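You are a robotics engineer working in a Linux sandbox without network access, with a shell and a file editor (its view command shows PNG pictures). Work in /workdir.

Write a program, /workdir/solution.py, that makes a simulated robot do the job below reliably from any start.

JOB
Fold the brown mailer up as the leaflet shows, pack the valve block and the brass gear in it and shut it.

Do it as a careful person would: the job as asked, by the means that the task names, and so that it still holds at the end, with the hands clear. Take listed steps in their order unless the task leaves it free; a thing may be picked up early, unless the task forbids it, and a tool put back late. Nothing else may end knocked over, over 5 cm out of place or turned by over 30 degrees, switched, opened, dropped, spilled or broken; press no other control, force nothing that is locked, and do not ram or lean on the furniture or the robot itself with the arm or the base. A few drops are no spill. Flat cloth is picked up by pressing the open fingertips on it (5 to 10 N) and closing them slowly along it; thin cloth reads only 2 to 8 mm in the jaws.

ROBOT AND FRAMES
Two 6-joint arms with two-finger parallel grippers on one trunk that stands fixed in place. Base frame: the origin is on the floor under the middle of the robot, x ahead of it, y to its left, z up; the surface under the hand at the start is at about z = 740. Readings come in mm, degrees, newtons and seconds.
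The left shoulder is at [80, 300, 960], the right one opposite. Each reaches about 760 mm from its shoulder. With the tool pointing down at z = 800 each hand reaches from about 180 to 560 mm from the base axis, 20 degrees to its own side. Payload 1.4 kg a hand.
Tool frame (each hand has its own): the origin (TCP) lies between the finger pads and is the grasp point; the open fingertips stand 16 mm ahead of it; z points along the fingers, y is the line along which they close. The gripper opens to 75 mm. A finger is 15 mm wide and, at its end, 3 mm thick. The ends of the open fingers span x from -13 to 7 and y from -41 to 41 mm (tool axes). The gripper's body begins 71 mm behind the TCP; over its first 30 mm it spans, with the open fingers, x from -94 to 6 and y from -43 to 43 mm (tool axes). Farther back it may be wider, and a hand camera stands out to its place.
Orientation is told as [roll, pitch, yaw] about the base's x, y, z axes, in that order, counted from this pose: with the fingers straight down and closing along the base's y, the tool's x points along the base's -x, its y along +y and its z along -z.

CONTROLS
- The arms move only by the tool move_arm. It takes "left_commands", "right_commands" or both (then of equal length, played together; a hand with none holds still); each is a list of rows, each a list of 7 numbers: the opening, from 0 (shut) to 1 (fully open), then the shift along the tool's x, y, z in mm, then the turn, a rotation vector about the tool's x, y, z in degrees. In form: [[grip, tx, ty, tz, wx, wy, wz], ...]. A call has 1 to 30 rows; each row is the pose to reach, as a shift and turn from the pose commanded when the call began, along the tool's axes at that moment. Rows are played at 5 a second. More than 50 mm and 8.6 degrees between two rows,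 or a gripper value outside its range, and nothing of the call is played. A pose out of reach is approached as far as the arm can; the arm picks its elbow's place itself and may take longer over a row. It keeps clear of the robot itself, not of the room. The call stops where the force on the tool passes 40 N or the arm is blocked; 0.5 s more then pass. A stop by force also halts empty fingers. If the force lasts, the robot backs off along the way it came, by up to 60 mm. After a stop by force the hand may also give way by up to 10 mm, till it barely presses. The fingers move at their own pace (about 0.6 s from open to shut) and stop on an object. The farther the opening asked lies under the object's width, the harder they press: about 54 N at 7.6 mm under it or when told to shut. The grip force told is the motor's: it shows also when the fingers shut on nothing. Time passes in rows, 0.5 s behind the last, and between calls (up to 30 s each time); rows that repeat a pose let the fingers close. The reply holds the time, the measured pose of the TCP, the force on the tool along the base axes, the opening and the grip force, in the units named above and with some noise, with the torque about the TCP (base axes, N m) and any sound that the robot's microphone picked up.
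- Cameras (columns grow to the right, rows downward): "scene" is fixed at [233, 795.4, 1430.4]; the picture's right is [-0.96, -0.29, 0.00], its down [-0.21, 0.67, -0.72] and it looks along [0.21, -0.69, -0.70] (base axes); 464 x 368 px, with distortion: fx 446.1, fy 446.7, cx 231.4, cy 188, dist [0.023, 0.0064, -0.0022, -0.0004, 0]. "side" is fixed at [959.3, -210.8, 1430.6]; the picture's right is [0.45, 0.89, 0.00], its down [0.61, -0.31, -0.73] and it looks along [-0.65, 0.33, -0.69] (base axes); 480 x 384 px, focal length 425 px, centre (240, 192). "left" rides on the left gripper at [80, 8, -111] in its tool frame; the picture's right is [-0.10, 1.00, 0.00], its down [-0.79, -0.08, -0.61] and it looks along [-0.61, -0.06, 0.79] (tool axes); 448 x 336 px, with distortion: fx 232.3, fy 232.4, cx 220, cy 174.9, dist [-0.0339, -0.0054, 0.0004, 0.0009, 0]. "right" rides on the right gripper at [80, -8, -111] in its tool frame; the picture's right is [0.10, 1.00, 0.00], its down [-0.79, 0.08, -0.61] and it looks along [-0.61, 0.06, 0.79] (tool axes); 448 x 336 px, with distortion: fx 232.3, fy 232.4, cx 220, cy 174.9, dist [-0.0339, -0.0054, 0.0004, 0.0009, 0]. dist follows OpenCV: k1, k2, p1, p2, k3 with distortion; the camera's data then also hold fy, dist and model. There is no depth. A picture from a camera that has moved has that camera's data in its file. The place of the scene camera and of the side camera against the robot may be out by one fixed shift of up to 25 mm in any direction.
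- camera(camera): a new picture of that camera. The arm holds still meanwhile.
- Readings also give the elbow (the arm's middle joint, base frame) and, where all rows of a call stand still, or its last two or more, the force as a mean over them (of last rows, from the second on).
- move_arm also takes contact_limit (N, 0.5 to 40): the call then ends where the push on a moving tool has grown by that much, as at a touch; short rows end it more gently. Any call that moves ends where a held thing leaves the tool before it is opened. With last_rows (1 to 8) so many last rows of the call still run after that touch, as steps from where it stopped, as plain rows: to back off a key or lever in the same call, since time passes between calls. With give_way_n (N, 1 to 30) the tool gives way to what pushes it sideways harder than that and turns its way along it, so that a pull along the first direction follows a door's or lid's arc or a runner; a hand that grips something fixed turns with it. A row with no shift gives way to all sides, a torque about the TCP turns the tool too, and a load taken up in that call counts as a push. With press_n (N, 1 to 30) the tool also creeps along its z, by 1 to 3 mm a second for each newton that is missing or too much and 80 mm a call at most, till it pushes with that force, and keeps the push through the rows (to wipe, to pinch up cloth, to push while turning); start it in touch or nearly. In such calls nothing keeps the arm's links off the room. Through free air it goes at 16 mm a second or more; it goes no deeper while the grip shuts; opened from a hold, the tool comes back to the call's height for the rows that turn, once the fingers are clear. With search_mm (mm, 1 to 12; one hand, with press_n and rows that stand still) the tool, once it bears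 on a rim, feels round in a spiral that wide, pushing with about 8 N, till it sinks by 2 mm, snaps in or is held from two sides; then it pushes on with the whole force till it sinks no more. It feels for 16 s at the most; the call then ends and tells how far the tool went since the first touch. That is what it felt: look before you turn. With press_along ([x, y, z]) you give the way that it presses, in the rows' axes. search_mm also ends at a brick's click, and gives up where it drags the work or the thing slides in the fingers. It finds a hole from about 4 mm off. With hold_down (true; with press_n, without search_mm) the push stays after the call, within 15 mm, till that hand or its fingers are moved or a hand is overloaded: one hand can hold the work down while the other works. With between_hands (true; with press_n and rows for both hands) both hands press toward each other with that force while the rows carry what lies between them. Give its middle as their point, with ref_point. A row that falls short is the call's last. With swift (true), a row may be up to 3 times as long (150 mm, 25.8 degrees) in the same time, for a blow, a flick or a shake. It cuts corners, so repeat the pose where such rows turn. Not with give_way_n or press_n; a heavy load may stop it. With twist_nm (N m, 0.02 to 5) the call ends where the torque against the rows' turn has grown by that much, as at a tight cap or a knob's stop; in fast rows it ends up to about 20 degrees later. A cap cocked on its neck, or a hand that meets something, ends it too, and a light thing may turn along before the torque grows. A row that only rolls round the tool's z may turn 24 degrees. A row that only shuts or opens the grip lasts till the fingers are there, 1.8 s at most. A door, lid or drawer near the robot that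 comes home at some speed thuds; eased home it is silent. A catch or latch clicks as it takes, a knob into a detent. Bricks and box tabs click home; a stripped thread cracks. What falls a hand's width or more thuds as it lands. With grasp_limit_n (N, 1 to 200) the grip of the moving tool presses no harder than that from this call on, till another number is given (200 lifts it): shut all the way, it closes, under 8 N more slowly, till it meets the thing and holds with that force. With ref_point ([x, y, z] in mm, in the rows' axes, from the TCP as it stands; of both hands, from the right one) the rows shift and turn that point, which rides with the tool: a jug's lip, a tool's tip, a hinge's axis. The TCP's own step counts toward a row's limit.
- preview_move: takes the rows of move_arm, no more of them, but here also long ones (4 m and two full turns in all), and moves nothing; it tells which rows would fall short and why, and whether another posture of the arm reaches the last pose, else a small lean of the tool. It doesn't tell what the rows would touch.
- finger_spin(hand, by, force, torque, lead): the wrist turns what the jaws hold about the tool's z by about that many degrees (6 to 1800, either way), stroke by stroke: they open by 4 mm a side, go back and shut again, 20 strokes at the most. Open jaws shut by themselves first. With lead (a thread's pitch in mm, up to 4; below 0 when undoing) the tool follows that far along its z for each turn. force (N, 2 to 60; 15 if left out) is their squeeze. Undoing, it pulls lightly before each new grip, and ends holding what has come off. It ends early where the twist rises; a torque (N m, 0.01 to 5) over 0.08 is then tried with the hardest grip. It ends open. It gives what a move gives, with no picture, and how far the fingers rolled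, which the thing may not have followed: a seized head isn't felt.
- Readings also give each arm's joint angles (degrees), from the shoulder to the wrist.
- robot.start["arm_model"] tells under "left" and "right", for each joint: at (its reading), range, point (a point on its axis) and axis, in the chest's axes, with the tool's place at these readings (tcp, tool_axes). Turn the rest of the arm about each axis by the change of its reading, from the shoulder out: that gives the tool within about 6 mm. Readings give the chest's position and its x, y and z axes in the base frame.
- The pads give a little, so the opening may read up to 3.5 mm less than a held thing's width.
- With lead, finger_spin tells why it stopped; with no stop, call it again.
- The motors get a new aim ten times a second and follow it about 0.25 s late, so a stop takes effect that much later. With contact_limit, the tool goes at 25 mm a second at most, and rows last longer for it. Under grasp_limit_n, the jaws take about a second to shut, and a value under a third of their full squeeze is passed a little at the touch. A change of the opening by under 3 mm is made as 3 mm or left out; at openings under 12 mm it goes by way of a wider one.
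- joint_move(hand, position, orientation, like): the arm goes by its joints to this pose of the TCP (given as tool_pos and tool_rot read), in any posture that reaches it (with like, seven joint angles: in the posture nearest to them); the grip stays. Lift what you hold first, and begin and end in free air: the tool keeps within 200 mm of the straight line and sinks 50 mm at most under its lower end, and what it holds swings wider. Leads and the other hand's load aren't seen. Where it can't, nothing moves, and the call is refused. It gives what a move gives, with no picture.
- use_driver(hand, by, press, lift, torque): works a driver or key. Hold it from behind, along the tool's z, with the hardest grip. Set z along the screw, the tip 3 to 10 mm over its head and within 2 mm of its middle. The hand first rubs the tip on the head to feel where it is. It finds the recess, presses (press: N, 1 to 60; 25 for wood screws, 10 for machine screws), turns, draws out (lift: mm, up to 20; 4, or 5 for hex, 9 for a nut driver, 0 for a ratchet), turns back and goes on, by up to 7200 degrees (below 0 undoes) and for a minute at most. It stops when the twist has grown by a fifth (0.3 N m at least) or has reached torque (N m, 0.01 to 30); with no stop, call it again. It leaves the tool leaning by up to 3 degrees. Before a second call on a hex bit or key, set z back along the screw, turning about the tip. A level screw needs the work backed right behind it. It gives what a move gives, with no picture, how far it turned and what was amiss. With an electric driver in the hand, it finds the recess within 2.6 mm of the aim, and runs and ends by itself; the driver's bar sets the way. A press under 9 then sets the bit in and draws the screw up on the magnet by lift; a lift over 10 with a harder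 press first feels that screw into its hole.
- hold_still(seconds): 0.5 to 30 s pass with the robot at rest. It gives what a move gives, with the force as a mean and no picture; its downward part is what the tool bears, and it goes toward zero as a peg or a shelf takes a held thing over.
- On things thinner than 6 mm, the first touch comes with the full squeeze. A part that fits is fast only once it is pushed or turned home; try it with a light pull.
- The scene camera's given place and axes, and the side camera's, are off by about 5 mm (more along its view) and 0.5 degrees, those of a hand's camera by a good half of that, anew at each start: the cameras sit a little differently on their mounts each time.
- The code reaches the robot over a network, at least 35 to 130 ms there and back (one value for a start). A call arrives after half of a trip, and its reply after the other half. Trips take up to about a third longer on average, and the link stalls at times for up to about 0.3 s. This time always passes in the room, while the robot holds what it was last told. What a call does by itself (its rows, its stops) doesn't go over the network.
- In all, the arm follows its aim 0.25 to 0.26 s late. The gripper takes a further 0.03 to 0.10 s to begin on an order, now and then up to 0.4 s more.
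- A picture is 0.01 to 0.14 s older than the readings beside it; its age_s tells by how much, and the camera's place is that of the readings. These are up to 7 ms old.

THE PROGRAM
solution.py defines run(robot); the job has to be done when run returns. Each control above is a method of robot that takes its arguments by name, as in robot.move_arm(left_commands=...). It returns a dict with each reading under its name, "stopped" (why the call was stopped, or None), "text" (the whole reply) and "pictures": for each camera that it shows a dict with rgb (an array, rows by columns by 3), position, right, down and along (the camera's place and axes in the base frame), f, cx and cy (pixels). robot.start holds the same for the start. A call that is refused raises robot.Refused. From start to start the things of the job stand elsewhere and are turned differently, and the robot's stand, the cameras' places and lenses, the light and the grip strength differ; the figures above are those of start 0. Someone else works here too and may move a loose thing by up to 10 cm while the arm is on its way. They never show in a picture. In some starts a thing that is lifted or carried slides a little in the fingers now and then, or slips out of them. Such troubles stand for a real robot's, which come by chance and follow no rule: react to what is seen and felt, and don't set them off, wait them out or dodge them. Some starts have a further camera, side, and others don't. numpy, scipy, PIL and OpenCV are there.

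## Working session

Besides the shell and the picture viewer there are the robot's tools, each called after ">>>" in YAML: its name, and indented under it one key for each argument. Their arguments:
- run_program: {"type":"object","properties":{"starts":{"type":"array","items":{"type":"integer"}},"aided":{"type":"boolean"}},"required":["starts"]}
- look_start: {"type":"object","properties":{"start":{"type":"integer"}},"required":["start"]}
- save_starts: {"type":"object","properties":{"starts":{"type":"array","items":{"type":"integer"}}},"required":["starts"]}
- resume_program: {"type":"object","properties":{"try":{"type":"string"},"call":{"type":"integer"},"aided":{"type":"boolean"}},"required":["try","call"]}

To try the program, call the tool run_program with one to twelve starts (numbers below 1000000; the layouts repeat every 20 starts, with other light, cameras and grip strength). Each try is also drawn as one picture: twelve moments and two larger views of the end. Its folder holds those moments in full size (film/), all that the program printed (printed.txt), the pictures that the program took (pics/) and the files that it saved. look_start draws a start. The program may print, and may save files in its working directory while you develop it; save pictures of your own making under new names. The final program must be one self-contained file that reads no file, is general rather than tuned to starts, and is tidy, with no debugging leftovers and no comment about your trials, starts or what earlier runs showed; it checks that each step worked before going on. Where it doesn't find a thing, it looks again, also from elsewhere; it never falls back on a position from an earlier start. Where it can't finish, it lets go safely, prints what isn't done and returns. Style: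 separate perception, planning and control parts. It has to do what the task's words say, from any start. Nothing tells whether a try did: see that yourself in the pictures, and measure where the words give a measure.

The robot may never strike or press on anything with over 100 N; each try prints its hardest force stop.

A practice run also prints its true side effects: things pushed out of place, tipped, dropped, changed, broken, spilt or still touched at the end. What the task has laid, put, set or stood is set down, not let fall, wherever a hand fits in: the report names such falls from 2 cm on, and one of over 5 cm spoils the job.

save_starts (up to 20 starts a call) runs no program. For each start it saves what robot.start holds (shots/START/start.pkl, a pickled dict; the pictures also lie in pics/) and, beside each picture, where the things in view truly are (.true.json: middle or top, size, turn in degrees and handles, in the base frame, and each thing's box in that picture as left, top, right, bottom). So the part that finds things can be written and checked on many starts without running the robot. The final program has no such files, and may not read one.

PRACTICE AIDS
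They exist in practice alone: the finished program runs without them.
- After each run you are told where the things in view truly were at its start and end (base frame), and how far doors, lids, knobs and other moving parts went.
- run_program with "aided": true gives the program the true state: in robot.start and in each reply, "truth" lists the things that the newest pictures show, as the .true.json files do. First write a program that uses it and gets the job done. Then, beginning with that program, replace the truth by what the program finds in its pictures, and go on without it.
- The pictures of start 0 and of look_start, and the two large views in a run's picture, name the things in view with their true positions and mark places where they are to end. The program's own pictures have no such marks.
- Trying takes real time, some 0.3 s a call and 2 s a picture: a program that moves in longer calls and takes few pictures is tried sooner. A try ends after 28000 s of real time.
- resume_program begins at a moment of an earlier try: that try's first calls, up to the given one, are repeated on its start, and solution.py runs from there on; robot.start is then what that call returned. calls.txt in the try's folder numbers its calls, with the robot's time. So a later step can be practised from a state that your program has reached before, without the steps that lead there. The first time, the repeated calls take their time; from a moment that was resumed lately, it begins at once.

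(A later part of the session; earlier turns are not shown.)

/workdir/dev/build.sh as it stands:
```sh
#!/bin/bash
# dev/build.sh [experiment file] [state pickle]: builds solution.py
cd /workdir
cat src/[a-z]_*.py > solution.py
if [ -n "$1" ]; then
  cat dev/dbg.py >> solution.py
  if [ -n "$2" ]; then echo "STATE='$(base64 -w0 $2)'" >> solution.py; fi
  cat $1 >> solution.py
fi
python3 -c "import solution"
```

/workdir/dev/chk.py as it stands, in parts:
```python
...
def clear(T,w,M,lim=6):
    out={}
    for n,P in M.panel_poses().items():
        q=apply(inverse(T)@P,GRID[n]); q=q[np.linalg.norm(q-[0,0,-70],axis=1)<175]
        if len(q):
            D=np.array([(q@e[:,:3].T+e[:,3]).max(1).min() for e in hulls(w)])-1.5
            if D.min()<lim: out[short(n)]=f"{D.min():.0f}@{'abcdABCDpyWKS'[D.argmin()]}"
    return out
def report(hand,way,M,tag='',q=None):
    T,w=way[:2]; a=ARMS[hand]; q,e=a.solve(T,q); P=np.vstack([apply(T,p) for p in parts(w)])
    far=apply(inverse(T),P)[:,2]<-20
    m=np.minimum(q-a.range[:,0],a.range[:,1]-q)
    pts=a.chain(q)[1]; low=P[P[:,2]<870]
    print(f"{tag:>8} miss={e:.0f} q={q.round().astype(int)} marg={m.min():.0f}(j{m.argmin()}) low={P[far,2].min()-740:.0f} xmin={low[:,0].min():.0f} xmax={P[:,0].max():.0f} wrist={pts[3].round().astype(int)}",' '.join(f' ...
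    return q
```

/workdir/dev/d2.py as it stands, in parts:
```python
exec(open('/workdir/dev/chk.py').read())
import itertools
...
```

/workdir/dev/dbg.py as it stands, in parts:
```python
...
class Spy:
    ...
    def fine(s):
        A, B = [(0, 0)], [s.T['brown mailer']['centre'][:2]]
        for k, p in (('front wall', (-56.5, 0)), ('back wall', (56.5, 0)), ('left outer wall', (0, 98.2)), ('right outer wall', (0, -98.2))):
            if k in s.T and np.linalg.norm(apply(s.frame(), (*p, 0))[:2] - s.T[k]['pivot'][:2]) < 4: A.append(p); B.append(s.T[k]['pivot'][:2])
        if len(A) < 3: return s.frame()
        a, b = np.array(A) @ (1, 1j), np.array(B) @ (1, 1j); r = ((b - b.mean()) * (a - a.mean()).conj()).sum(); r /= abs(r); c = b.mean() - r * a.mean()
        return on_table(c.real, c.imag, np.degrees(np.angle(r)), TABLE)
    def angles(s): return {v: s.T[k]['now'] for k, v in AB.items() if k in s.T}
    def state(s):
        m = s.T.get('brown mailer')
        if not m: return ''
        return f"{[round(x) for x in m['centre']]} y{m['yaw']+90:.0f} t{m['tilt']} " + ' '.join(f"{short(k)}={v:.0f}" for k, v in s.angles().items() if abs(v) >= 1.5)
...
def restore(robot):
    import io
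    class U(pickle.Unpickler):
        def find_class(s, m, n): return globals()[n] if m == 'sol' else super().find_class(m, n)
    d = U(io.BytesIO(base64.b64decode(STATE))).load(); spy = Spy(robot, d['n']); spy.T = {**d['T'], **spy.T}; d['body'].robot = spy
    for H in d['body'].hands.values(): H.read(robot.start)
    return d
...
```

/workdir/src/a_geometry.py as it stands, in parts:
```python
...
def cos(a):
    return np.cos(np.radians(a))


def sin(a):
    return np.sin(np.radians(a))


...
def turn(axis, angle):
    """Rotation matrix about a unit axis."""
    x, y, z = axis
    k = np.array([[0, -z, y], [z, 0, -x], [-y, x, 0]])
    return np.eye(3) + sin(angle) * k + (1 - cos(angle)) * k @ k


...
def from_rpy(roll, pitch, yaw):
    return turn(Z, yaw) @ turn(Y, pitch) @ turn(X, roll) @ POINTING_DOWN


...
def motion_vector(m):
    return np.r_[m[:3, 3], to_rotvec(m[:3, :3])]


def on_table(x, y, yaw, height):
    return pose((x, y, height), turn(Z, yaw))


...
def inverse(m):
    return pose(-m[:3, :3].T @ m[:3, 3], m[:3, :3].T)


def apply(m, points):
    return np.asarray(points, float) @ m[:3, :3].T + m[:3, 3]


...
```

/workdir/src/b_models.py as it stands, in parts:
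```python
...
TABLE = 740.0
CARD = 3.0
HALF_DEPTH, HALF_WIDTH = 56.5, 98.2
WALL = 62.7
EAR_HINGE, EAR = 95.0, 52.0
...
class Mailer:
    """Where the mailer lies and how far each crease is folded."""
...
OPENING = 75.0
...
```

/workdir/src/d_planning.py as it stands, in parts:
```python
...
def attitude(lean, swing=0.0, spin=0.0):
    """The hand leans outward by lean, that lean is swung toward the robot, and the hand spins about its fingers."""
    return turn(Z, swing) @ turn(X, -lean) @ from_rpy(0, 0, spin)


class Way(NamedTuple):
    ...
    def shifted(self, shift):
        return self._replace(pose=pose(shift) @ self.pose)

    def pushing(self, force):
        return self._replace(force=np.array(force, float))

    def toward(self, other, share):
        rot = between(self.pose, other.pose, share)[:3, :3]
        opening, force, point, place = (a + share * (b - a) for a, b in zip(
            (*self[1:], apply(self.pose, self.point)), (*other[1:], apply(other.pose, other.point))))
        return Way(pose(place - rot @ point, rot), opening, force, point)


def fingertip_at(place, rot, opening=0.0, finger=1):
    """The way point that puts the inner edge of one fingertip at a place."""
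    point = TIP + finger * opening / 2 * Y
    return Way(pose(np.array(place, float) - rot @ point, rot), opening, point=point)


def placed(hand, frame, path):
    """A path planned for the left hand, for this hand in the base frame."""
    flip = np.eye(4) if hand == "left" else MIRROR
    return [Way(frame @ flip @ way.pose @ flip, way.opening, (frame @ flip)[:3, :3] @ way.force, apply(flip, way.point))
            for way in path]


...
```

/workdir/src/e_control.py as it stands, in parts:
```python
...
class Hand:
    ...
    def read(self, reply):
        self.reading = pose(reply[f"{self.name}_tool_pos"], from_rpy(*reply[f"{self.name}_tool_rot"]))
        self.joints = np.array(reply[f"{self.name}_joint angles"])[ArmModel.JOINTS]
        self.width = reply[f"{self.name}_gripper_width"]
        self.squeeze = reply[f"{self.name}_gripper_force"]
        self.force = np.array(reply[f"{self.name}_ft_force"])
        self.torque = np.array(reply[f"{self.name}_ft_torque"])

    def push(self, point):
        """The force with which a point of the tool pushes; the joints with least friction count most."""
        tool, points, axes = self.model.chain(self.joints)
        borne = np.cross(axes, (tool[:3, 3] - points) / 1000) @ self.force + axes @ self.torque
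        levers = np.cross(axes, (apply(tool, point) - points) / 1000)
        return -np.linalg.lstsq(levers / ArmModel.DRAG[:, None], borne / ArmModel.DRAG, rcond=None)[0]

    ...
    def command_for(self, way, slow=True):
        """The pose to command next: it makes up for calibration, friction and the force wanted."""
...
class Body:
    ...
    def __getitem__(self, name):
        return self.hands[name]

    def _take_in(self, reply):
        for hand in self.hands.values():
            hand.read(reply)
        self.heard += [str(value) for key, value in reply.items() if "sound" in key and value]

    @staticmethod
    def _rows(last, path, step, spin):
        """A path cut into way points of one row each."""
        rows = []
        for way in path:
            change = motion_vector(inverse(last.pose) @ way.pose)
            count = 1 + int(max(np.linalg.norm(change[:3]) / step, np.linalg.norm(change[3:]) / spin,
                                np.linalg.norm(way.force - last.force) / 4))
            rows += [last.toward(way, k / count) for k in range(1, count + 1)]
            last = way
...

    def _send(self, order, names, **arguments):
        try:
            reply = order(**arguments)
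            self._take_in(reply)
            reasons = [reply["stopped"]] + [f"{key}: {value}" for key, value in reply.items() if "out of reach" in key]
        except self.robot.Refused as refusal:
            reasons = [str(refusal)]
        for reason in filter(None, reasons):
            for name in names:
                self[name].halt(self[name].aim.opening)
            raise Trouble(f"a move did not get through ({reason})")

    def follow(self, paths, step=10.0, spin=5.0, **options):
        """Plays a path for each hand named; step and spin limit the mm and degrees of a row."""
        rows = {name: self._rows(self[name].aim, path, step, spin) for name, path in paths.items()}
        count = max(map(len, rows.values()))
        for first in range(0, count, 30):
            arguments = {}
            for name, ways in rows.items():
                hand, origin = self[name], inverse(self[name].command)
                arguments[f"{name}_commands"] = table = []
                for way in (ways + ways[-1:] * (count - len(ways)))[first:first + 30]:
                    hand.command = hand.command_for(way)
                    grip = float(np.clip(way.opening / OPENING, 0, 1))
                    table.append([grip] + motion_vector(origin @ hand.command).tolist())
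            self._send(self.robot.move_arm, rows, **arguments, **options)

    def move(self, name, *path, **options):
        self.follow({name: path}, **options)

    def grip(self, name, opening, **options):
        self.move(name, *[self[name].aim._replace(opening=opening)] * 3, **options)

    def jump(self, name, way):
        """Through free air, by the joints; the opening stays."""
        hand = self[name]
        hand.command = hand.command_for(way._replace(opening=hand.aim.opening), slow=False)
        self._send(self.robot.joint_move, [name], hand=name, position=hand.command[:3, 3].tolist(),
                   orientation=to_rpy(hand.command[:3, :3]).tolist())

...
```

>>> resume_program:
  try: "018_start17"
  call: 30
  aided: true

```text
start 17: the program ran to its end; ended at 67 s after 27 calls; force stops 0; side effects: none; picture: runs/023_start17/film.png
truly, at the start (base frame, mm): brown mailer middle [379.0, 4.0, 741.0], turned -98.0 degrees; valve block middle [484.0, 325.0, 748.0], turned -75.0 degrees; brown mailer inside top [383.0, 3.0, 743.0], turned -98.0 degrees; brass gear middle [558.0, -288.0, 748.0], turned 89.0 degrees; brown mailer right inner wall middle [351.0, -194.0, 741.0], turned to 0.0 degrees (shut 90.0, open 0.0); brown mailer left inner wall middle [406.0, 201.0, 741.0], turned to 0.0 degrees (shut 90.0, open 0.0); brown mailer right wall top middle [356.0, -160.0, 741.0], turned to 0.0 degrees (shut 90.0, open 0.0); brown mailer left wall top middle [402.0, 167.0, 741.0], turned to 0.0 degrees (shut 90.0, open 0.0); brown mailer right outer wall middle [360.0, -125.0, 741.0], turned to -0.0 degrees (shut 90.0, open 0.0); brown mailer right front ear middle [276.0, -103.0, 741.0], turned to -0.0 degrees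 (shut 90.0, open 0.0); brown mailer left front ear middle [310.0, 135.0, 741.0], turned to -0.0 degrees (shut 90.0, open 0.0)
truly, at the end (base frame, mm): brown mailer middle [379.0, 4.0, 741.0], turned -99.0 degrees; valve block middle [484.0, 325.0, 748.0], turned -75.0 degrees; brown mailer inside top [383.0, 4.0, 743.0], turned -99.0 degrees; brass gear middle [558.0, -288.0, 748.0], turned 89.0 degrees; brown mailer right outer wall middle [360.0, -124.0, 742.0], turned to 0.1 degrees (shut 90.0, open 0.0); brown mailer right wall top middle [355.0, -159.0, 742.0], turned to 0.0 degrees (shut 90.0, open 0.0); brown mailer right back ear middle [447.0, -127.0, 742.0], turned to 0.0 degrees (shut 90.0, open 0.0); brown mailer right inner wall middle [350.0, -193.0, 742.0], turned to -0.0 degrees (shut 90.0, open 0.0); brown mailer right front ear middle [276.0, -101.0, 742.0], turned to 0.0 degrees (shut 90.0, open 0.0); brown mailer front wall middle [293.0, 17.0, 742.0], turned to 0.0 degrees (shut 90.0, open 0.0); brown mailer left front ear middle [311.0, 136.0, 742.0], turned to 0.0 degrees (shut 90.0, open 0.0); brown mailer left outer wall middle [399.0, 133.0, 742.0], turned to 0.0 degrees (shut 90.0, open 0.0); brown mailer back wall middle [467.0, -9.0, 741.0], turned to -0.0 degrees (shut 90.0, open 0.0); brown mailer left wall top middle [404.0, 167.0, 742.0], turned to -0.0 degrees (shut 90.0, open 0.0); brown mailer right lid wing middle [536.0, -131.0, 742.0], turned to 0.0 degrees (shut 90.0, open 0.0); brown mailer left back ear middle [483.0, 110.0, 742.0], turned to 0.0 degrees (shut 90.0, open 0.0)
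truly, parts that move: brown mailer right inner wall turns from 90 (shut) to 0 (open) degrees: 0 at the start, 0 to 0 on the way, -0 at the end; brown mailer left inner wall turns from 90 (shut) to 0 (open) degrees: 0 at the start, 0 to 0 on the way, -0 at the end; brown mailer right wall top turns from 90 (shut) to 0 (open) degrees: 0 at the start, 0 to 0 on the way, 0 at the end; brown mailer left wall top turns from 90 (shut) to 0 (open) degrees: 0 at the start, 0 to 0 on the way, -0 at the end; brown mailer right outer wall turns from 90 (shut) to 0 (open) degrees: -0 at the start, -0 to 0.1 on the way, 0.1 at the end; brown mailer right front ear turns from 90 (shut) to 0 (open) degrees: -0 at the start, -0 to -0 on the way, 0 at the end; brown mailer left front ear turns from 90 (shut) to 0 (open) degrees: -0 at the start, -0 to -0 on the way, 0 at the end; brown mailer left outer wall turns from 90 (shut) to 0 (open) degrees: -0 at the start, -0 to -0 on the way, 0 at the end
#35 down l tip=-130.0 55.0 0.8 err=-5.8 5.0 -1.2 P=2.1 -2.4 -26.9 w=75/0 | [379, 4, 741] y-8 t0 
#36 edge l tip=-119.0 56.5 2.5 err=0.2 6.5 0.5 P=12.8 -4.0 -14.5 w=75/0 | [379, 4, 741] y-8 t0 
#37 ease l tip=-115.5 55.5 3.6 err=3.7 5.5 0.6 P=9.7 -2.5 -0.6 w=75/0 | [379, 4, 741] y-8 t0 
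#38 a8 l tip=-114.7 55.7 12.4 err=3.9 5.7 1.6 P=10.3 -0.7 4.9 w=75/0 | [379, 4, 741] y-8 t0 F=8
#39 a14 l tip=-78.8 41.4 26.7 err=38.5 -8.6 9.5 P=-0.1 1.2 2.0 w=75/0 | [379, 4, 741] y-9 t0 
#40 a20 l tip=-70.5 39.0 34.1 err=44.9 -11.0 10.6 P=0.2 0.6 2.1 w=75/0 | [379, 4, 741] y-9 t0 
#41 a30 l tip=-75.4 41.8 41.3 err=35.4 -8.2 7.9 P=0.2 -0.5 2.8 w=75/0 | [379, 4, 741] y-9 t0 
#42 a45 l tip=-80.8 45.5 50.5 err=20.1 -4.5 4.2 P=1.6 0.3 2.3 w=75/0 | [379, 4, 741] y-9 t0 
#43 a60 l tip=-70.0 45.4 47.9 err=19.3 -4.6 3.6 P=2.5 -0.6 -0.7 w=75/0 | [379, 4, 741] y-9 t0 
#44 a75 l tip=-57.6 46.2 53.3 err=16.6 -3.8 2.7 P=2.9 -1.5 -0.3 w=75/0 | [379, 4, 741] y-9 t0 
#45 a90 l tip=-36.2 44.7 54.0 err=21.8 -5.3 4.5 P=3.4 -1.5 0.1 w=75/0 | [379, 4, 741] y-9 t0 
#46 a105 l tip=-24.1 47.0 52.1 err=21.4 -3.0 3.8 P=3.6 -1.8 -0.7 w=75/0 | [379, 4, 741] y-9 t0 
#47 a120 l tip=-17.0 47.6 45.2 err=16.8 -2.4 1.4 P=2.9 -1.5 -0.8 w=75/0 | [379, 4, 741] y-9 t0 
#49 a135 l tip=-9.4 49.0 37.3 err=14.2 -1.0 0.8 P=3.5 -1.3 -1.9 w=75/0 | [379, 4, 741] y-9 t0 
#50 a150 l tip=-7.4 50.1 25.5 err=8.3 0.1 -1.3 P=3.5 -0.7 -1.1 w=75/0 | [379, 4, 741] y-9 t0 
#51 a165 l tip=-7.1 49.9 12.5 err=3.4 -0.1 -2.8 P=4.1 -1.6 -1.0 w=75/0 | [379, 4, 741] y-9 t0 
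#52 a174 l tip=-8.4 51.0 5.0 err=0.5 1.0 -3.0 P=2.6 -1.9 -3.3 w=75/0 | [379, 4, 741] y-9 t0 
#53 a150 l tip=-16.8 50.0 25.8 err=-1.1 0.0 -1.0 P=-2.6 1.7 2.1 w=75/0 | [379, 4, 741] y-9 t0 
#54 a120 l tip=-34.7 49.3 42.6 err=-0.9 -0.7 -1.2 P=-3.7 1.8 1.3 w=75/0 | [379, 4, 741] y-9 t0 
#55 a90 l tip=-59.0 50.1 49.0 err=-1.0 0.1 -0.5 P=-2.4 0.8 1.7 w=75/0 | [379, 4, 741] y-9 t0 
#56 a70 l tip=-75.5 50.6 45.9 err=-1.2 0.6 -0.2 P=-4.1 0.8 1.3 w=75/0 | [379, 4, 741] y-9 t0 
#57 up l tip=-86.4 50.7 100.4 err=0.1 0.7 0.4 P=-0.3 1.0 3.6 w=75/0 | [379, 4, 741] y-9 t0
```

```bash
cd /workdir && cat > dev/x6.py <<'E'
def main(robot):
    d = restore(robot); body, F = d['body'], d['F']; spy = body.robot; spy.n = 30
    G = F @ inverse(spy.fine())
    P = lambda h, *w: placed(h, F, w)
    hold = fingertip_at((10, 25, 4), attitude(45, 0, 0))
    body.jump('right', P('right', hold.shifted(50 * Z))[0]); body.grip('right', 0)
    body.move('right', *P('right', hold.shifted(6 * Z), hold, hold.pushing(-20 * Z), hold.pushing((-4, 0, -20))))
    r = 62.7; first = True
    for tilt, lean, N, op in ((15, 10, 11, 75), (15, 10, 17, 75), (0, 0, 11, 75), (0, 20, 11, 75), (0, 10, 11, 75), (0, 15, 11, 0), (-15, 10, 11, 75)):
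        R = turn(X, -tilt) @ turn(Y, -lean) @ from_rpy(0, 0, -90); th = 3 * (op == 0); F = G @ spy.fine()
        def tip(s, z, fs=0, fz=0): return fingertip_at((-56.5 - s - th, 60, z), R, op, -1).pushing((-fs, 0, fz))
        out = []
        def note():
            H = body['left']; p = apply(inverse(F) @ H.pose, H.aim.point); f = H.push(H.aim.point) @ F[:3, :3]; a = spy.angles()['front']
            out.append(f'{a:.1f}/{p[2] - r * sin(a):.1f}/{f[0]:.0f},{f[2]:.0f}')
            return p[0] > -100
        if first: body.jump('left', P('left', tip(r + 8, 50))[0]); first = False
        body.move('left', *P('left', tip(r + 5, 25), tip(r + 5, 9), tip(r + 5, 2, 0, -8)))
        body.move('left', *P('left', tip(r, 2, -N, -8)), step=3)
        body.move('left', *P('left', tip(r, 2, -N, 0)), step=1); gone = note()
        for a in (4, 7, 8.5, 10, 11.5, 13, 14.5, 16, 18):
            if gone: break
            body.move('left', *P('left', tip(r * cos(a), 2 + r * sin(a), -N, 0)), step=2); gone = note()
        body.move('left', *P('left', tip(r + 6, 25), tip(r - 10, 25), tip(r - 10, 4, 0, -6), tip(r - 10, 25)))
        print((tilt, lean, N, op), *out, spy.state()[:24])
E
dev/build.sh dev/x6.py runs/018_start17/s1.pkl
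```

```text
(no output)
```

>>> resume_program:
  try: "018_start17"
  call: 30
  aided: true

```text
start 17: the program ran to its end; ended at 52 s after 19 calls; force stops 1, the hardest at 40 N; side effects: mailer is still touched; picture: runs/024_start17/film.png
truly, at the start (base frame, mm): brown mailer middle [379.0, 4.0, 741.0], turned -98.0 degrees; valve block middle [484.0, 325.0, 748.0], turned -75.0 degrees; brown mailer inside top [383.0, 3.0, 743.0], turned -98.0 degrees; brass gear middle [558.0, -288.0, 748.0], turned 89.0 degrees; brown mailer right inner wall middle [351.0, -194.0, 741.0], turned to 0.0 degrees (shut 90.0, open 0.0); brown mailer left inner wall middle [406.0, 201.0, 741.0], turned to 0.0 degrees (shut 90.0, open 0.0); brown mailer right wall top middle [356.0, -160.0, 741.0], turned to 0.0 degrees (shut 90.0, open 0.0); brown mailer left wall top middle [402.0, 167.0, 741.0], turned to 0.0 degrees (shut 90.0, open 0.0); brown mailer right outer wall middle [360.0, -125.0, 741.0], turned to -0.0 degrees (shut 90.0, open 0.0); brown mailer right front ear middle [276.0, -103.0, 741.0], turned to -0.0 degrees (shut 90.0, open 0.0); brown mailer left front ear middle [310.0, 135.0, 741.0], turned to -0.0 degrees (shut 90.0, open 0.0)
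truly, at the end (base frame, mm): brown mailer middle [396.0, 2.0, 741.0], turned -108.0 degrees; valve block middle [484.0, 325.0, 748.0], turned -75.0 degrees; brown mailer inside top [399.0, 1.0, 743.0], turned -108.0 degrees; brass gear middle [558.0, -288.0, 748.0], turned 89.0 degrees; brown mailer front wall middle [312.0, 29.0, 742.0], turned to 0.0 degrees (shut 90.0, open 0.0); brown mailer left front ear middle [350.0, 143.0, 742.0], turned to 0.7 degrees (shut 90.0, open 0.0); brown mailer back wall middle [479.0, -25.0, 742.0], turned to 0.0 degrees (shut 90.0, open 0.0); brown mailer right outer wall middle [355.0, -122.0, 742.0], turned to 0.1 degrees (shut 90.0, open 0.0); brown mailer left outer wall middle [436.0, 126.0, 742.0], turned to 0.2 degrees (shut 90.0, open 0.0); brown mailer right back ear middle [441.0, -139.0, 742.0], turned to 0.1 degrees (shut 90.0, open 0.0); brown mailer right front ear middle [276.0, -85.0, 742.0], turned to 0.3 degrees (shut 90.0, open 0.0); brown mailer right wall top middle [345.0, -155.0, 742.0], turned to 0.0 degrees (shut 90.0, open 0.0); brown mailer left wall top middle [446.0, 159.0, 742.0], turned to 0.0 degrees (shut 90.0, open 0.0); brown mailer right inner wall middle [334.0, -187.0, 742.0], turned to -0.0 degrees (shut 90.0, open 0.0); brown mailer left inner wall middle [457.0, 191.0, 742.0], turned to 0.0 degrees (shut 90.0, open 0.0); brown mailer lid middle [562.0, -52.0, 742.0], turned to -0.0 degrees (shut 90.0, open 0.0)
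truly, parts that move: brown mailer right inner wall turns from 90 (shut) to 0 (open) degrees: 0 at the start, 0 to 0 on the way, -0 at the end; brown mailer left inner wall turns from 90 (shut) to 0 (open) degrees: 0 at the start, 0 to 0 on the way, 0 at the end; brown mailer right wall top turns from 90 (shut) to 0 (open) degrees: 0 at the start, 0 to 0 on the way, 0 at the end; brown mailer left wall top turns from 90 (shut) to 0 (open) degrees: 0 at the start, 0 to 0 on the way, 0 at the end; brown mailer right outer wall turns from 90 (shut) to 0 (open) degrees: -0 at the start, -0 to 0.1 on the way, 0.1 at the end; brown mailer right front ear turns from 90 (shut) to 0 (open) degrees: -0 at the start, -0 to 0.3 on the way, 0.3 at the end; brown mailer left front ear turns from 90 (shut) to 0 (open) degrees: -0 at the start, -0 to 0.7 on the way, 0.7 at the end; brown mailer left outer wall turns from 90 (shut) to 0 (open) degrees: -0 at the start, -0 to 0.2 on the way, 0.2 at the end
(15, 10, 11, 75) 0.0/3.5/11,-1 4.2/3.4/10,4 7.7/3.5/11,4 9.2/3.7/10,4 10.7/3.6/12,5 12.4/3.5/9,4 13.8/3.6/11,5 15.1/3.8/11,6 0.1/28.0/-0,2 [381, 4, 741] y-9 t0 
#49 EXTRA {'stops so far': '1, the hardest at 40 N'} stopped in row 2 (left hand): the force on the tool passed its limit at 40 N (the readings are from after the stop); the commanded pose is now the measured one
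, -N, 0)), step=1); gone = note()
    ~~~~~~~~~^^^^^^^^^^^^^^^^^^^^^^^^^^^^^^^^^^^^^^^^^^^^^^
  File "solution.py", line 592, in move
    self.follow({name: path}, **options)
    ~~~~~~~~~~~^^^^^^^^^^^^^^^^^^^^^^^^^
  File "solution.py", line 589, in follow
    self._send(self.robot.move_arm, rows, **arguments, **options)
    ~~~~~~~~~~^^^^^^^^^^^^^^^^^^^^^^^^^^^^^^^^^^^^^^^^^^^^^^^^^^^
  File "solution.py", line 574, in _send
    raise Trouble(f"a move did not get through ({reason})")
<run_path>.Trouble: a move did not get through (stopped in row 2 (left hand): the force on the tool passed its limit at 40 N (the readings are from after the stop); the commanded pose is now the measured one)
```

```bash
cd /workdir
cat > dev/x6.py <<'E'
def main(robot):
    d = restore(robot); body, F = d['body'], d['F']; spy = body.robot; spy.n = 30
    G = F @ inverse(spy.fine())
    P = lambda h, *w: placed(h, F, w)
    hold = fingertip_at((30, 0, 4), attitude(45, -25, 0))
    body.jump('right', P('right', hold.shifted(50 * Z))[0]); body.grip('right', 0)
    body.move('right', *P('right', hold.shifted(6 * Z), hold, hold.pushing(-18 * Z), hold.pushing((-6, 0, -18))))
    r = 62.7; first = True
    for tilt, lean, N, op in ((15, 0, 9, 75), (15, -6, 9, 75), (15, 12, 9, 0), (15, 25, 9, 75), (15, 5, 16, 75)):
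        R = turn(X, -tilt) @ turn(Y, -lean) @ from_rpy(0, 0, -90); th = 3 * (op == 0); F = G @ spy.fine()
        if lean < 3 and op: op = 25
        def tip(s, z, fs=0, fz=0): return fingertip_at((-56.5 - s - th, 35, z), R, op, -1).pushing((-fs, 0, fz))
        out = []
        def note():
            H = body['left']; p = apply(inverse(F) @ H.pose, H.aim.point); f = H.push(H.aim.point) @ F[:3, :3]; a = spy.angles()['front']
            out.append(f'{a:.1f}/{p[2] - r * sin(a):.1f}/{f[0]:.0f},{f[2]:.0f}')
            return p[0] > -100 and a < 10
        if lean < 3: R = turn(X, -tilt) @ turn(Y, -lean) @ from_rpy(0, 0, -90)
        try:
          if lean < 3: continue
          if first: body.jump('left', P('left', tip(r + 8, 50))[0]); first = False
          body.move('left', *P('left', tip(r + 5, 25), tip(r + 5, 9), tip(r + 5, 2, 0, -4)))
          body.move('left', *P('left', tip(r, 2, -9, -6)), step=3)
          body.move('left', *P('left', tip(r, 2, -9, 0), tip(r, 3, -N, 0)), step=1); gone = note()
          for a in (5, 10, 13, 16, 20, 25, 30, 35):
            if gone: break
            body.move('left', *P('left', tip(r * cos(a), 2 + r * sin(a), -N, 0)), step=2); gone = note()
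        except Trouble as t: out.append(str(t)[:80])
        body.move('left', *P('left', tip(r + 6, 45))); note()
        print((tilt, lean, N, op), *out, spy.state()[:24])
        if spy.angles()['front'] > 3: break
E
dev/build.sh dev/x6.py runs/018_start17/s1.pkl
```

```text
(no output)
```

>>> resume_program:
  try: "018_start17"
  call: 30
  aided: true

```text
start 17: the program ran to its end; ended at 64 s after 27 calls; force stops 0; side effects: mailer is still touched; picture: runs/025_start17/film.png
truly, at the start (base frame, mm): brown mailer middle [379.0, 4.0, 741.0], turned -98.0 degrees; valve block middle [484.0, 325.0, 748.0], turned -75.0 degrees; brown mailer inside top [383.0, 3.0, 743.0], turned -98.0 degrees; brass gear middle [558.0, -288.0, 748.0], turned 89.0 degrees; brown mailer right inner wall middle [351.0, -194.0, 741.0], turned to 0.0 degrees (shut 90.0, open 0.0); brown mailer left inner wall middle [406.0, 201.0, 741.0], turned to 0.0 degrees (shut 90.0, open 0.0); brown mailer right wall top middle [356.0, -160.0, 741.0], turned to 0.0 degrees (shut 90.0, open 0.0); brown mailer left wall top middle [402.0, 167.0, 741.0], turned to 0.0 degrees (shut 90.0, open 0.0); brown mailer right outer wall middle [360.0, -125.0, 741.0], turned to -0.0 degrees (shut 90.0, open 0.0); brown mailer right front ear middle [276.0, -103.0, 741.0], turned to -0.0 degrees (shut 90.0, open 0.0); brown mailer left front ear middle [310.0, 135.0, 741.0], turned to -0.0 degrees (shut 90.0, open 0.0)
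truly, at the end (base frame, mm): brown mailer middle [390.0, 1.0, 741.0], turned -101.0 degrees; valve block middle [484.0, 325.0, 748.0], turned -75.0 degrees; brown mailer inside top [394.0, 0.0, 743.0], turned -101.0 degrees; brass gear middle [558.0, -288.0, 748.0], turned 89.0 degrees; brown mailer front wall middle [305.0, 17.0, 750.0], turned to 14.8 degrees (shut 90.0, open 0.0); brown mailer back wall middle [477.0, -16.0, 742.0], turned to 0.0 degrees (shut 90.0, open 0.0); brown mailer left front ear middle [328.0, 135.0, 749.0], turned to 0.0 degrees (shut 90.0, open 0.0); brown mailer right outer wall middle [366.0, -127.0, 742.0], turned to 0.1 degrees (shut 90.0, open 0.0); brown mailer right back ear middle [453.0, -133.0, 742.0], turned to 0.1 degrees (shut 90.0, open 0.0); brown mailer left outer wall middle [414.0, 128.0, 742.0], turned to 0.1 degrees (shut 90.0, open 0.0); brown mailer right front ear middle [283.0, -101.0, 749.0], turned to 0.1 degrees (shut 90.0, open 0.0); brown mailer left back ear middle [498.0, 102.0, 742.0], turned to 0.1 degrees (shut 90.0, open 0.0); brown mailer right wall top middle [359.0, -161.0, 742.0], turned to 0.0 degrees (shut 90.0, open 0.0); brown mailer lid middle [561.0, -32.0, 742.0], turned to -0.0 degrees (shut 90.0, open 0.0); brown mailer left wall top middle [421.0, 163.0, 742.0], turned to 0.0 degrees (shut 90.0, open 0.0); brown mailer right lid wing middle [541.0, -140.0, 742.0], turned to 0.0 degrees (shut 90.0, open 0.0)
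truly, parts that move: brown mailer right inner wall turns from 90 (shut) to 0 (open) degrees: 0 at the start, 0 to 0 on the way, 0 at the end; brown mailer left inner wall turns from 90 (shut) to 0 (open) degrees: 0 at the start, 0 to 0 on the way, 0 at the end; brown mailer right wall top turns from 90 (shut) to 0 (open) degrees: 0 at the start, 0 to 0 on the way, 0 at the end; brown mailer left wall top turns from 90 (shut) to 0 (open) degrees: 0 at the start, 0 to 0 on the way, 0 at the end; brown mailer right outer wall turns from 90 (shut) to 0 (open) degrees: -0 at the start, -0 to 0.1 on the way, 0.1 at the end; brown mailer right front ear turns from 90 (shut) to 0 (open) degrees: -0 at the start, -0 to 0.1 on the way, 0.1 at the end; brown mailer left front ear turns from 90 (shut) to 0 (open) degrees: -0 at the start, -0 to -0 on the way, 0 at the end; brown mailer left outer wall turns from 90 (shut) to 0 (open) degrees: -0 at the start, -0 to 0.1 on the way, 0.1 at the end
(15, 12, 9, 0) -0.0/6.2/9,-8 -0.0/21.8/0,2 -0.0/46.0/-1,3 [378, 4, 741] y-8 t0 
(15, 25, 9, 75) -0.0/5.3/10,-2 2.2/5.9/10,4 0.9/26.8/0,4 0.9/44.9/-0,1 [378, 4, 741] y-8 t0 
(15, 5, 16, 75) 1.6/2.8/16,4 6.7/4.0/11,3 10.3/4.4/12,4 13.4/4.5/13,6 17.1/4.5/13,4 21.0/4.3/13,2 27.2/4.2/14,2 33.0/4.2/13,0 39.7/3.5/14,-1 14.8/27.6/-1,2 [390, 1, 741] y-11 t0 F=
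```

```bash
cd /workdir
python3 - <<'E'
p='src/e_control.py'; s=open(p).read()
a=s.index('    @staticmethod\n    def _rows'); b=s.index('    def _send')
s=s[:a]+'''    def _rows(self, paths, step, spin):
        """Paths of equal length, cut in step into way points of one row each."""
        rows = [{name: self[name].aim for name in paths}]
        for ways in zip(*paths.values()):
            last, count = rows[-1], 1
            for name, way in zip(paths, ways):
                change = motion_vector(inverse(last[name].pose) @ way.pose)
                count = max(count, np.linalg.norm(change[:3]) / step, np.linalg.norm(change[3:]) / spin,
                            np.linalg.norm(way.force - last[name].force) / 4)
            count = int(np.ceil(count))
            rows += [{name: last[name].toward(way, k / count) for name, way in zip(paths, ways)}
                     for k in range(1, count + 1)]
        return rows[1:]

'''+s[b:]
a=s.index('        rows = {name: self._rows(self[name].aim'); b=s.index('    def move(')
s=s[:a]+'''        rows = self._rows(paths, step, spin)
        for first in range(0, len(rows), 30):
            arguments = {}
            for name in paths:
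                hand, origin = self[name], inverse(self[name].command)
                arguments[f"{name}_commands"] = table = []
                for row in rows[first:first + 30]:
                    hand.command = hand.command_for(row[name])
                    grip = float(np.clip(row[name].opening / OPENING, 0, 1))
                    table.append([grip] + motion_vector(origin @ hand.command).tolist())
            self._send(self.robot.move_arm, paths, **arguments, **options)

'''+s[b:]
open(p,'w').write(s)

p='src/d_planning.py'; s=open(p).read()
s=s.rstrip()+'''


CREASE_MOMENT = 1.95  # N mm for each mm of a crease's length
ABOVE_TABLE = 2.0


def finger_attitude(heading, tilt, lean):
    """The fingers close along a heading; the hand leans along it, and tilts across it to its camera's side."""
    return turn(Z, heading) @ turn(X, -lean) @ turn(Y, -tilt) @ from_rpy(0, 0, 0)


class Flap(NamedTuple):
    """A flap that lies flat and is lifted by its edge with the inner face of one open finger."""
    hinge: np.ndarray
    outward: np.ndarray
    length: float
    moment: float
    thrust: float
    rot: np.ndarray
    finger: int

    def way(self, reach, height, push=(0, 0), across=0.0, rot=None, opening=OPENING):
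        place = self.hinge + reach * self.outward + height * Z + across * Y
        way = fingertip_at(place, self.rot if rot is None else rot, opening, self.finger)
        return way.pushing(push[0] * self.outward + push[1] * Z)

    def catching(self):
        """Down beside the edge and against it; the finger stays on the table till it bears on the edge."""
        beside, thrust = self.length + 6, min(self.thrust, 9)
        return [self.way(beside, 10), self.way(beside, ABOVE_TABLE, (0, -4)),
                self.way(self.length, ABOVE_TABLE, (-thrust, -5)), self.way(self.length, ABOVE_TABLE, (-thrust, -3)),
                self.way(self.length, ABOVE_TABLE, (-thrust, -1)), self.way(self.length, ABOVE_TABLE, (-thrust, 0)),
                self.way(self.length, ABOVE_TABLE + 1, (-self.thrust, 0))]

    def on_edge(self, angle, **more):
        """Friction carries the edge at first; from 40 degrees on it slides up the finger."""
        least = self.moment / self.length / max(sin(angle), 0.5)
        thrust = np.interp(angle, (22, 45), (self.thrust, min(least, self.thrust)))
        below = np.interp(angle, (40, 70), (0, 14))
        return self.way(self.length * cos(angle), ABOVE_TABLE + self.length * sin(angle) - below, (-thrust, 0), **more)

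    def on_face(self, angle, lever, pushing=True, **more):
        force = pushing * self.moment / lever
        return self.way(lever * cos(angle) + CARD / 2 * sin(angle), CARD / 2 * (1 - cos(angle)) + lever * sin(angle),
                        (-force * sin(angle), force * cos(angle)), **more)


WALL_MOMENT = CREASE_MOMENT * 2 * EAR_HINGE
FRONT = Flap(np.array([-HALF_DEPTH, 35, 0]), -X, WALL, WALL_MOMENT, 16, finger_attitude(-90, 15, -5), -1)
BACK = Flap(np.array([HALF_DEPTH, 114, 0]), X, 156.5, WALL_MOMENT, 8, finger_attitude(-75, 15, 5), 1)
SIDE_WALL = Flap(np.array([0, HALF_WIDTH, 0]), Y, 129.8, CREASE_MOMENT * 115, 5, finger_attitude(0, 25, 5), 1)


'''
open(p,'w').write(s)
E
python3 - <<'E'
exec(open('/workdir/dev/chk.py').read())
for X0 in (295,340):
    F=on_table(X0,0,0,TABLE); q=None
    print('X0',X0)
    def rep(w,a,lid=12):
        global q
        q=report('left',placed('left',F,[w])[0],Mailer(F,{'back':a-lid*.6,'lid':lid}),f'{a}',q)
    for a in (8,25,40): rep(BACK.on_edge(a),a)
    for a,t in ((55,32),(70,46)): rep(BACK.on_edge(a,rot=finger_attitude(-85,t,5)),a)
    for a,l,ac,t,op in ((90,138,0,48,50),(110,128,-4,48,40),(125,115,-10,48,30),(145,90,-25,45,20),(160,72,-35,40,10),(170,62,-38,35,0)):
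        rep(BACK.on_face(a,l,across=ac,rot=finger_attitude(-90,t,5),opening=op),a,8*l/138 if a<160 else 0)
    for at,att in (((10,15,4),(40,0,0)),((-15,40,4),(45,25,0))):
      for a in (90,110,125): report('right',placed('right',F,[fingertip_at(at,attitude(*att))])[0],Mailer(F,{'back':a-6,'lid':10}),f'h{a}')
E
```

```text
X0 295
       8 miss=0 q=[ 24  51  76  47  75 -50] marg=41(j3) low=72 xmin=406 xmax=560 wrist=[ 478  116 1028] lw:-1@a
      25 miss=0 q=[ 24  44  77  53  75 -49] marg=35(j3) low=116 xmin=404 xmax=547 wrist=[ 465  116 1072] lw:-1@a
      40 miss=0 q=[ 26  37  81  55  75 -48] marg=33(j3) low=151 xmin=395 xmax=525 wrist=[ 443  116 1106] lw:-1@a
      55 miss=0 q=[ 20  24 100  46  59 -61] marg=42(j3) low=164 xmin=363 xmax=483 wrist=[ 402  175 1117] lw:-1@aTraceback (most recent call last):
  File "<stdin>", line 9, in <module>
  File "<stdin>", line 7, in rep
  File "<string>", line 33, in report
    return umr_minimum(a, axis, None, out, keepdims, initial, where)
ValueError: zero-size array to reduction operation minimum which has no identity
```

```bash
cd /workdir && sed -i 's/xmin={low\[:,0\].min():.0f}/xmin={low[:,0].min(initial=999):.0f}/; s/ wrist={pts\[3\].round().astype(int)}//' dev/chk.py && python3 - <<'E'
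exec(open('/workdir/dev/chk.py').read())
for X0 in (320,):
    F=on_table(X0,0,0,TABLE); q=None
    def rep(w,a,lid=12):
        global q
        q=report('left',placed('left',F,[w])[0],Mailer(F,{'back':a-lid*.6,'lid':lid}),f'{a}',q)
    for a,t in ((55,32),(70,46)): rep(BACK.on_edge(a,rot=finger_attitude(-85,t,5)),a)
    for a,l,ac,t,op in ((90,138,0,48,50),(110,128,-4,48,40),(125,115,-10,48,30),(145,90,-25,45,20),(160,72,-35,40,10),(170,62,-38,35,0)):
        rep(BACK.on_face(a,l,across=ac,rot=finger_attitude(-90,t,5),opening=op),a,8*l/138 if a<160 else 0)
    for at,att in (((10,15,4),(40,0,0)),((-15,40,4),(45,25,0)),((-10,20,4),(48,30,0))):
      for a in (100,115,125): report('right',placed('right',F,[fingertip_at(at,attitude(*att))])[0],Mailer(F,{'back':a-6,'lid':10}),f'h{a}')
E
```

```text
      55 miss=0 q=[ 19  29  92  49  59 -62] marg=39(j3) low=164 xmin=388 xmax=508 lw:-1@a
      70 miss=0 q=[ 15  18 110  37  46 -62] marg=44(j4) low=151 xmin=999 xmax=470 lw:-0@a
      90 miss=0 q=[ 15  12 117  39  43 -68] marg=41(j4) low=149 xmin=999 xmax=418 lw:-1@a
     110 miss=0 q=[ 17   6 129  31  43 -64] marg=41(j4) low=131 xmin=291 xmax=374 lw:-2@a
     125 miss=0 q=[ 20   6 136  21  44 -61] marg=39(j2) low=105 xmin=277 xmax=355 lw:-3@a
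     145 miss=0 q=[ 25  14 139   8  48 -56] marg=36(j2) low=71 xmin=254 xmax=352 lid:-2@A lw:-4@A
     160 miss=0 q=[ 28  21 135   6  53 -54] marg=40(j2) low=57 xmin=265 xmax=362 back:4@a lid:-3@A lw:-2@A
     170 miss=0 q=[ 30  26 129   9  58 -54] marg=46(j2) low=52 xmin=277 xmax=374 floor:5@a back:-2@a lid:-3@A lw:2@A
    h100 miss=0 q=[ 28  40 120  -2  55  35] marg=53(j4) low=34 xmin=232 xmax=424 floor:-1@A back:-12@y lid:-16@y rbe:-15@y rw:-20@W
    h115 miss=0 q=[ 28  40 120  -2  55  35] marg=53(j4) low=34 xmin=232 xmax=424 floor:-1@A back:-11@c lid:-16@y rbe:-13@y rw:-16@y
    h125 miss=0 q=[ 28  40 120  -2  55  35] marg=53(j4) low=34 xmin=232 xmax=424 floor:-1@A back:-11@C lid:-12@y rbe:-10@y rw:-16@y
    h100 miss=0 q=[ 28  34 149 -42  65  62] marg=26(j2) low=29 xmin=166 xmax=378 floor:-1@A rbe:1@c rw:-10@y
    h115 miss=0 q=[ 28  34 149 -42  65  62] marg=26(j2) low=29 xmin=166 xmax=378 floor:-1@A back:1@c lid:-1@y rbe:-5@D rw:-16@y
    h125 miss=0 q=[ 28  34 149 -42  65  62] marg=26(j2) low=29 xmin=166 xmax=378 floor:-1@A back:-3@c lid:-7@y rbe:-6@D rw:-22@W
    h100 miss=0 q=[ 32  38 150 -52  70  71] marg=25(j2) low=27 xmin=163 xmax=375 floor:-1@A lid:2@y rbe:2@c rw:-7@y
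    h115 miss=0 q=[ 32  38 150 -52  70  71] marg=25(j2) low=27 xmin=163 xmax=375 floor:-1@A back:-3@c lid:-8@y rbe:-4@d rw:-16@y
    h125 miss=0 q=[ 32  38 150 -52  70  71] marg=25(j2) low=27 xmin=163 xmax=375 floor:-1@A back:-7@c lid:-16@y rbe:-8@D rw:-23@W
```

```bash
cd /workdir && python3 - <<'E'
exec(open('/workdir/dev/chk.py').read())
F=on_table(380,0,0,TABLE)
for at,att in (((-30,30,4),(48,65,0)),((-30,30,4),(48,70,15)),((-35,40,4),(48,45,-40)),((-35,40,4),(48,40,-60)),((-35,45,4),(48,50,-20))):
    w=placed('right',F,[fingertip_at(at,attitude(*att))])[0]
    for a in range(110,160,2):
        c=clear(w.pose,0,Mailer(F,{'back':a-10,'lid':10}),3); c.pop('floor',0)
        if c: break
    report('right',w,Mailer(F,{'back':a-10,'lid':10}),f'h{a}')
q=None
for a,l,v,lean,sw in ((45,120,112,66,5),(60,122,112,66,0),(90,122,112,60,0),(120,120,110,55,0),(140,110,100,52,0),(160,75,80,48,0),(170,62,72,45,0)):
    p=(56.5+l*cos(a)+6*sin(a),v,1.5+l*sin(a)-5*cos(a))
    q=report('left',placed('left',F,[fingertip_at(p,attitude(lean,sw))])[0],Mailer(F,{'back':a-5*(a<150),'lid':10*(a<150)}),f'{a}',q)
E
```

```text
    h134 miss=0 q=[ 43  38 152 -56 103 102] marg=16(j5) low=27 xmin=192 xmax=359 floor:-1@A rw:-0@y
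    h144 miss=20 q=[ 47  40 152 -57 109 118] marg=0(j5) low=12 xmin=181 xmax=353 floor:-1@A lid:-1@y tuck:-2@y rw:1@y
    h116 miss=0 q=[ 34  32 148 -48  82  43] marg=27(j2) low=27 xmin=182 xmax=385 floor:-2@A lid:2@c rw:2@c
    h112 miss=0 q=[ 35  31 146 -44  79  20] marg=29(j2) low=15 xmin=191 xmax=395 floor:-2@A lid:4@C rw:3@C
    h118 miss=0 q=[ 33  35 151 -54  85  66] marg=24(j2) low=26 xmin=178 xmax=381 floor:-2@A rw:2@y
      45 miss=0 q=[ 2 62 70 33 25 17] marg=23(j4) low=77 xmin=416 xmax=614 lw:-5@B
      60 miss=0 q=[ 3 60 67 47 24  6] marg=22(j4) low=99 xmin=497 xmax=597 lw:-5@B
      90 miss=0 q=[ 4 43 90 40 30  8] marg=28(j4) low=128 xmin=437 xmax=537 lw:-1@a
     120 miss=0 q=[  6  32 110  29  35  11] marg=33(j4) low=121 xmin=376 xmax=476 lw:-1@a
     140 miss=0 q=[  9  32 119  17  39  15] marg=37(j4) low=94 xmin=351 xmax=451 lw:-1@a
     160 miss=0 q=[ 13  40 116  10  44  20] marg=42(j4) low=55 xmin=271 xmax=463 back:5@a lid:0@a lw:2@a
     170 miss=0 q=[ 15  42 113  10  47  21] marg=45(j4) low=43 xmin=279 xmax=471 back:1@a lid:0@a
```

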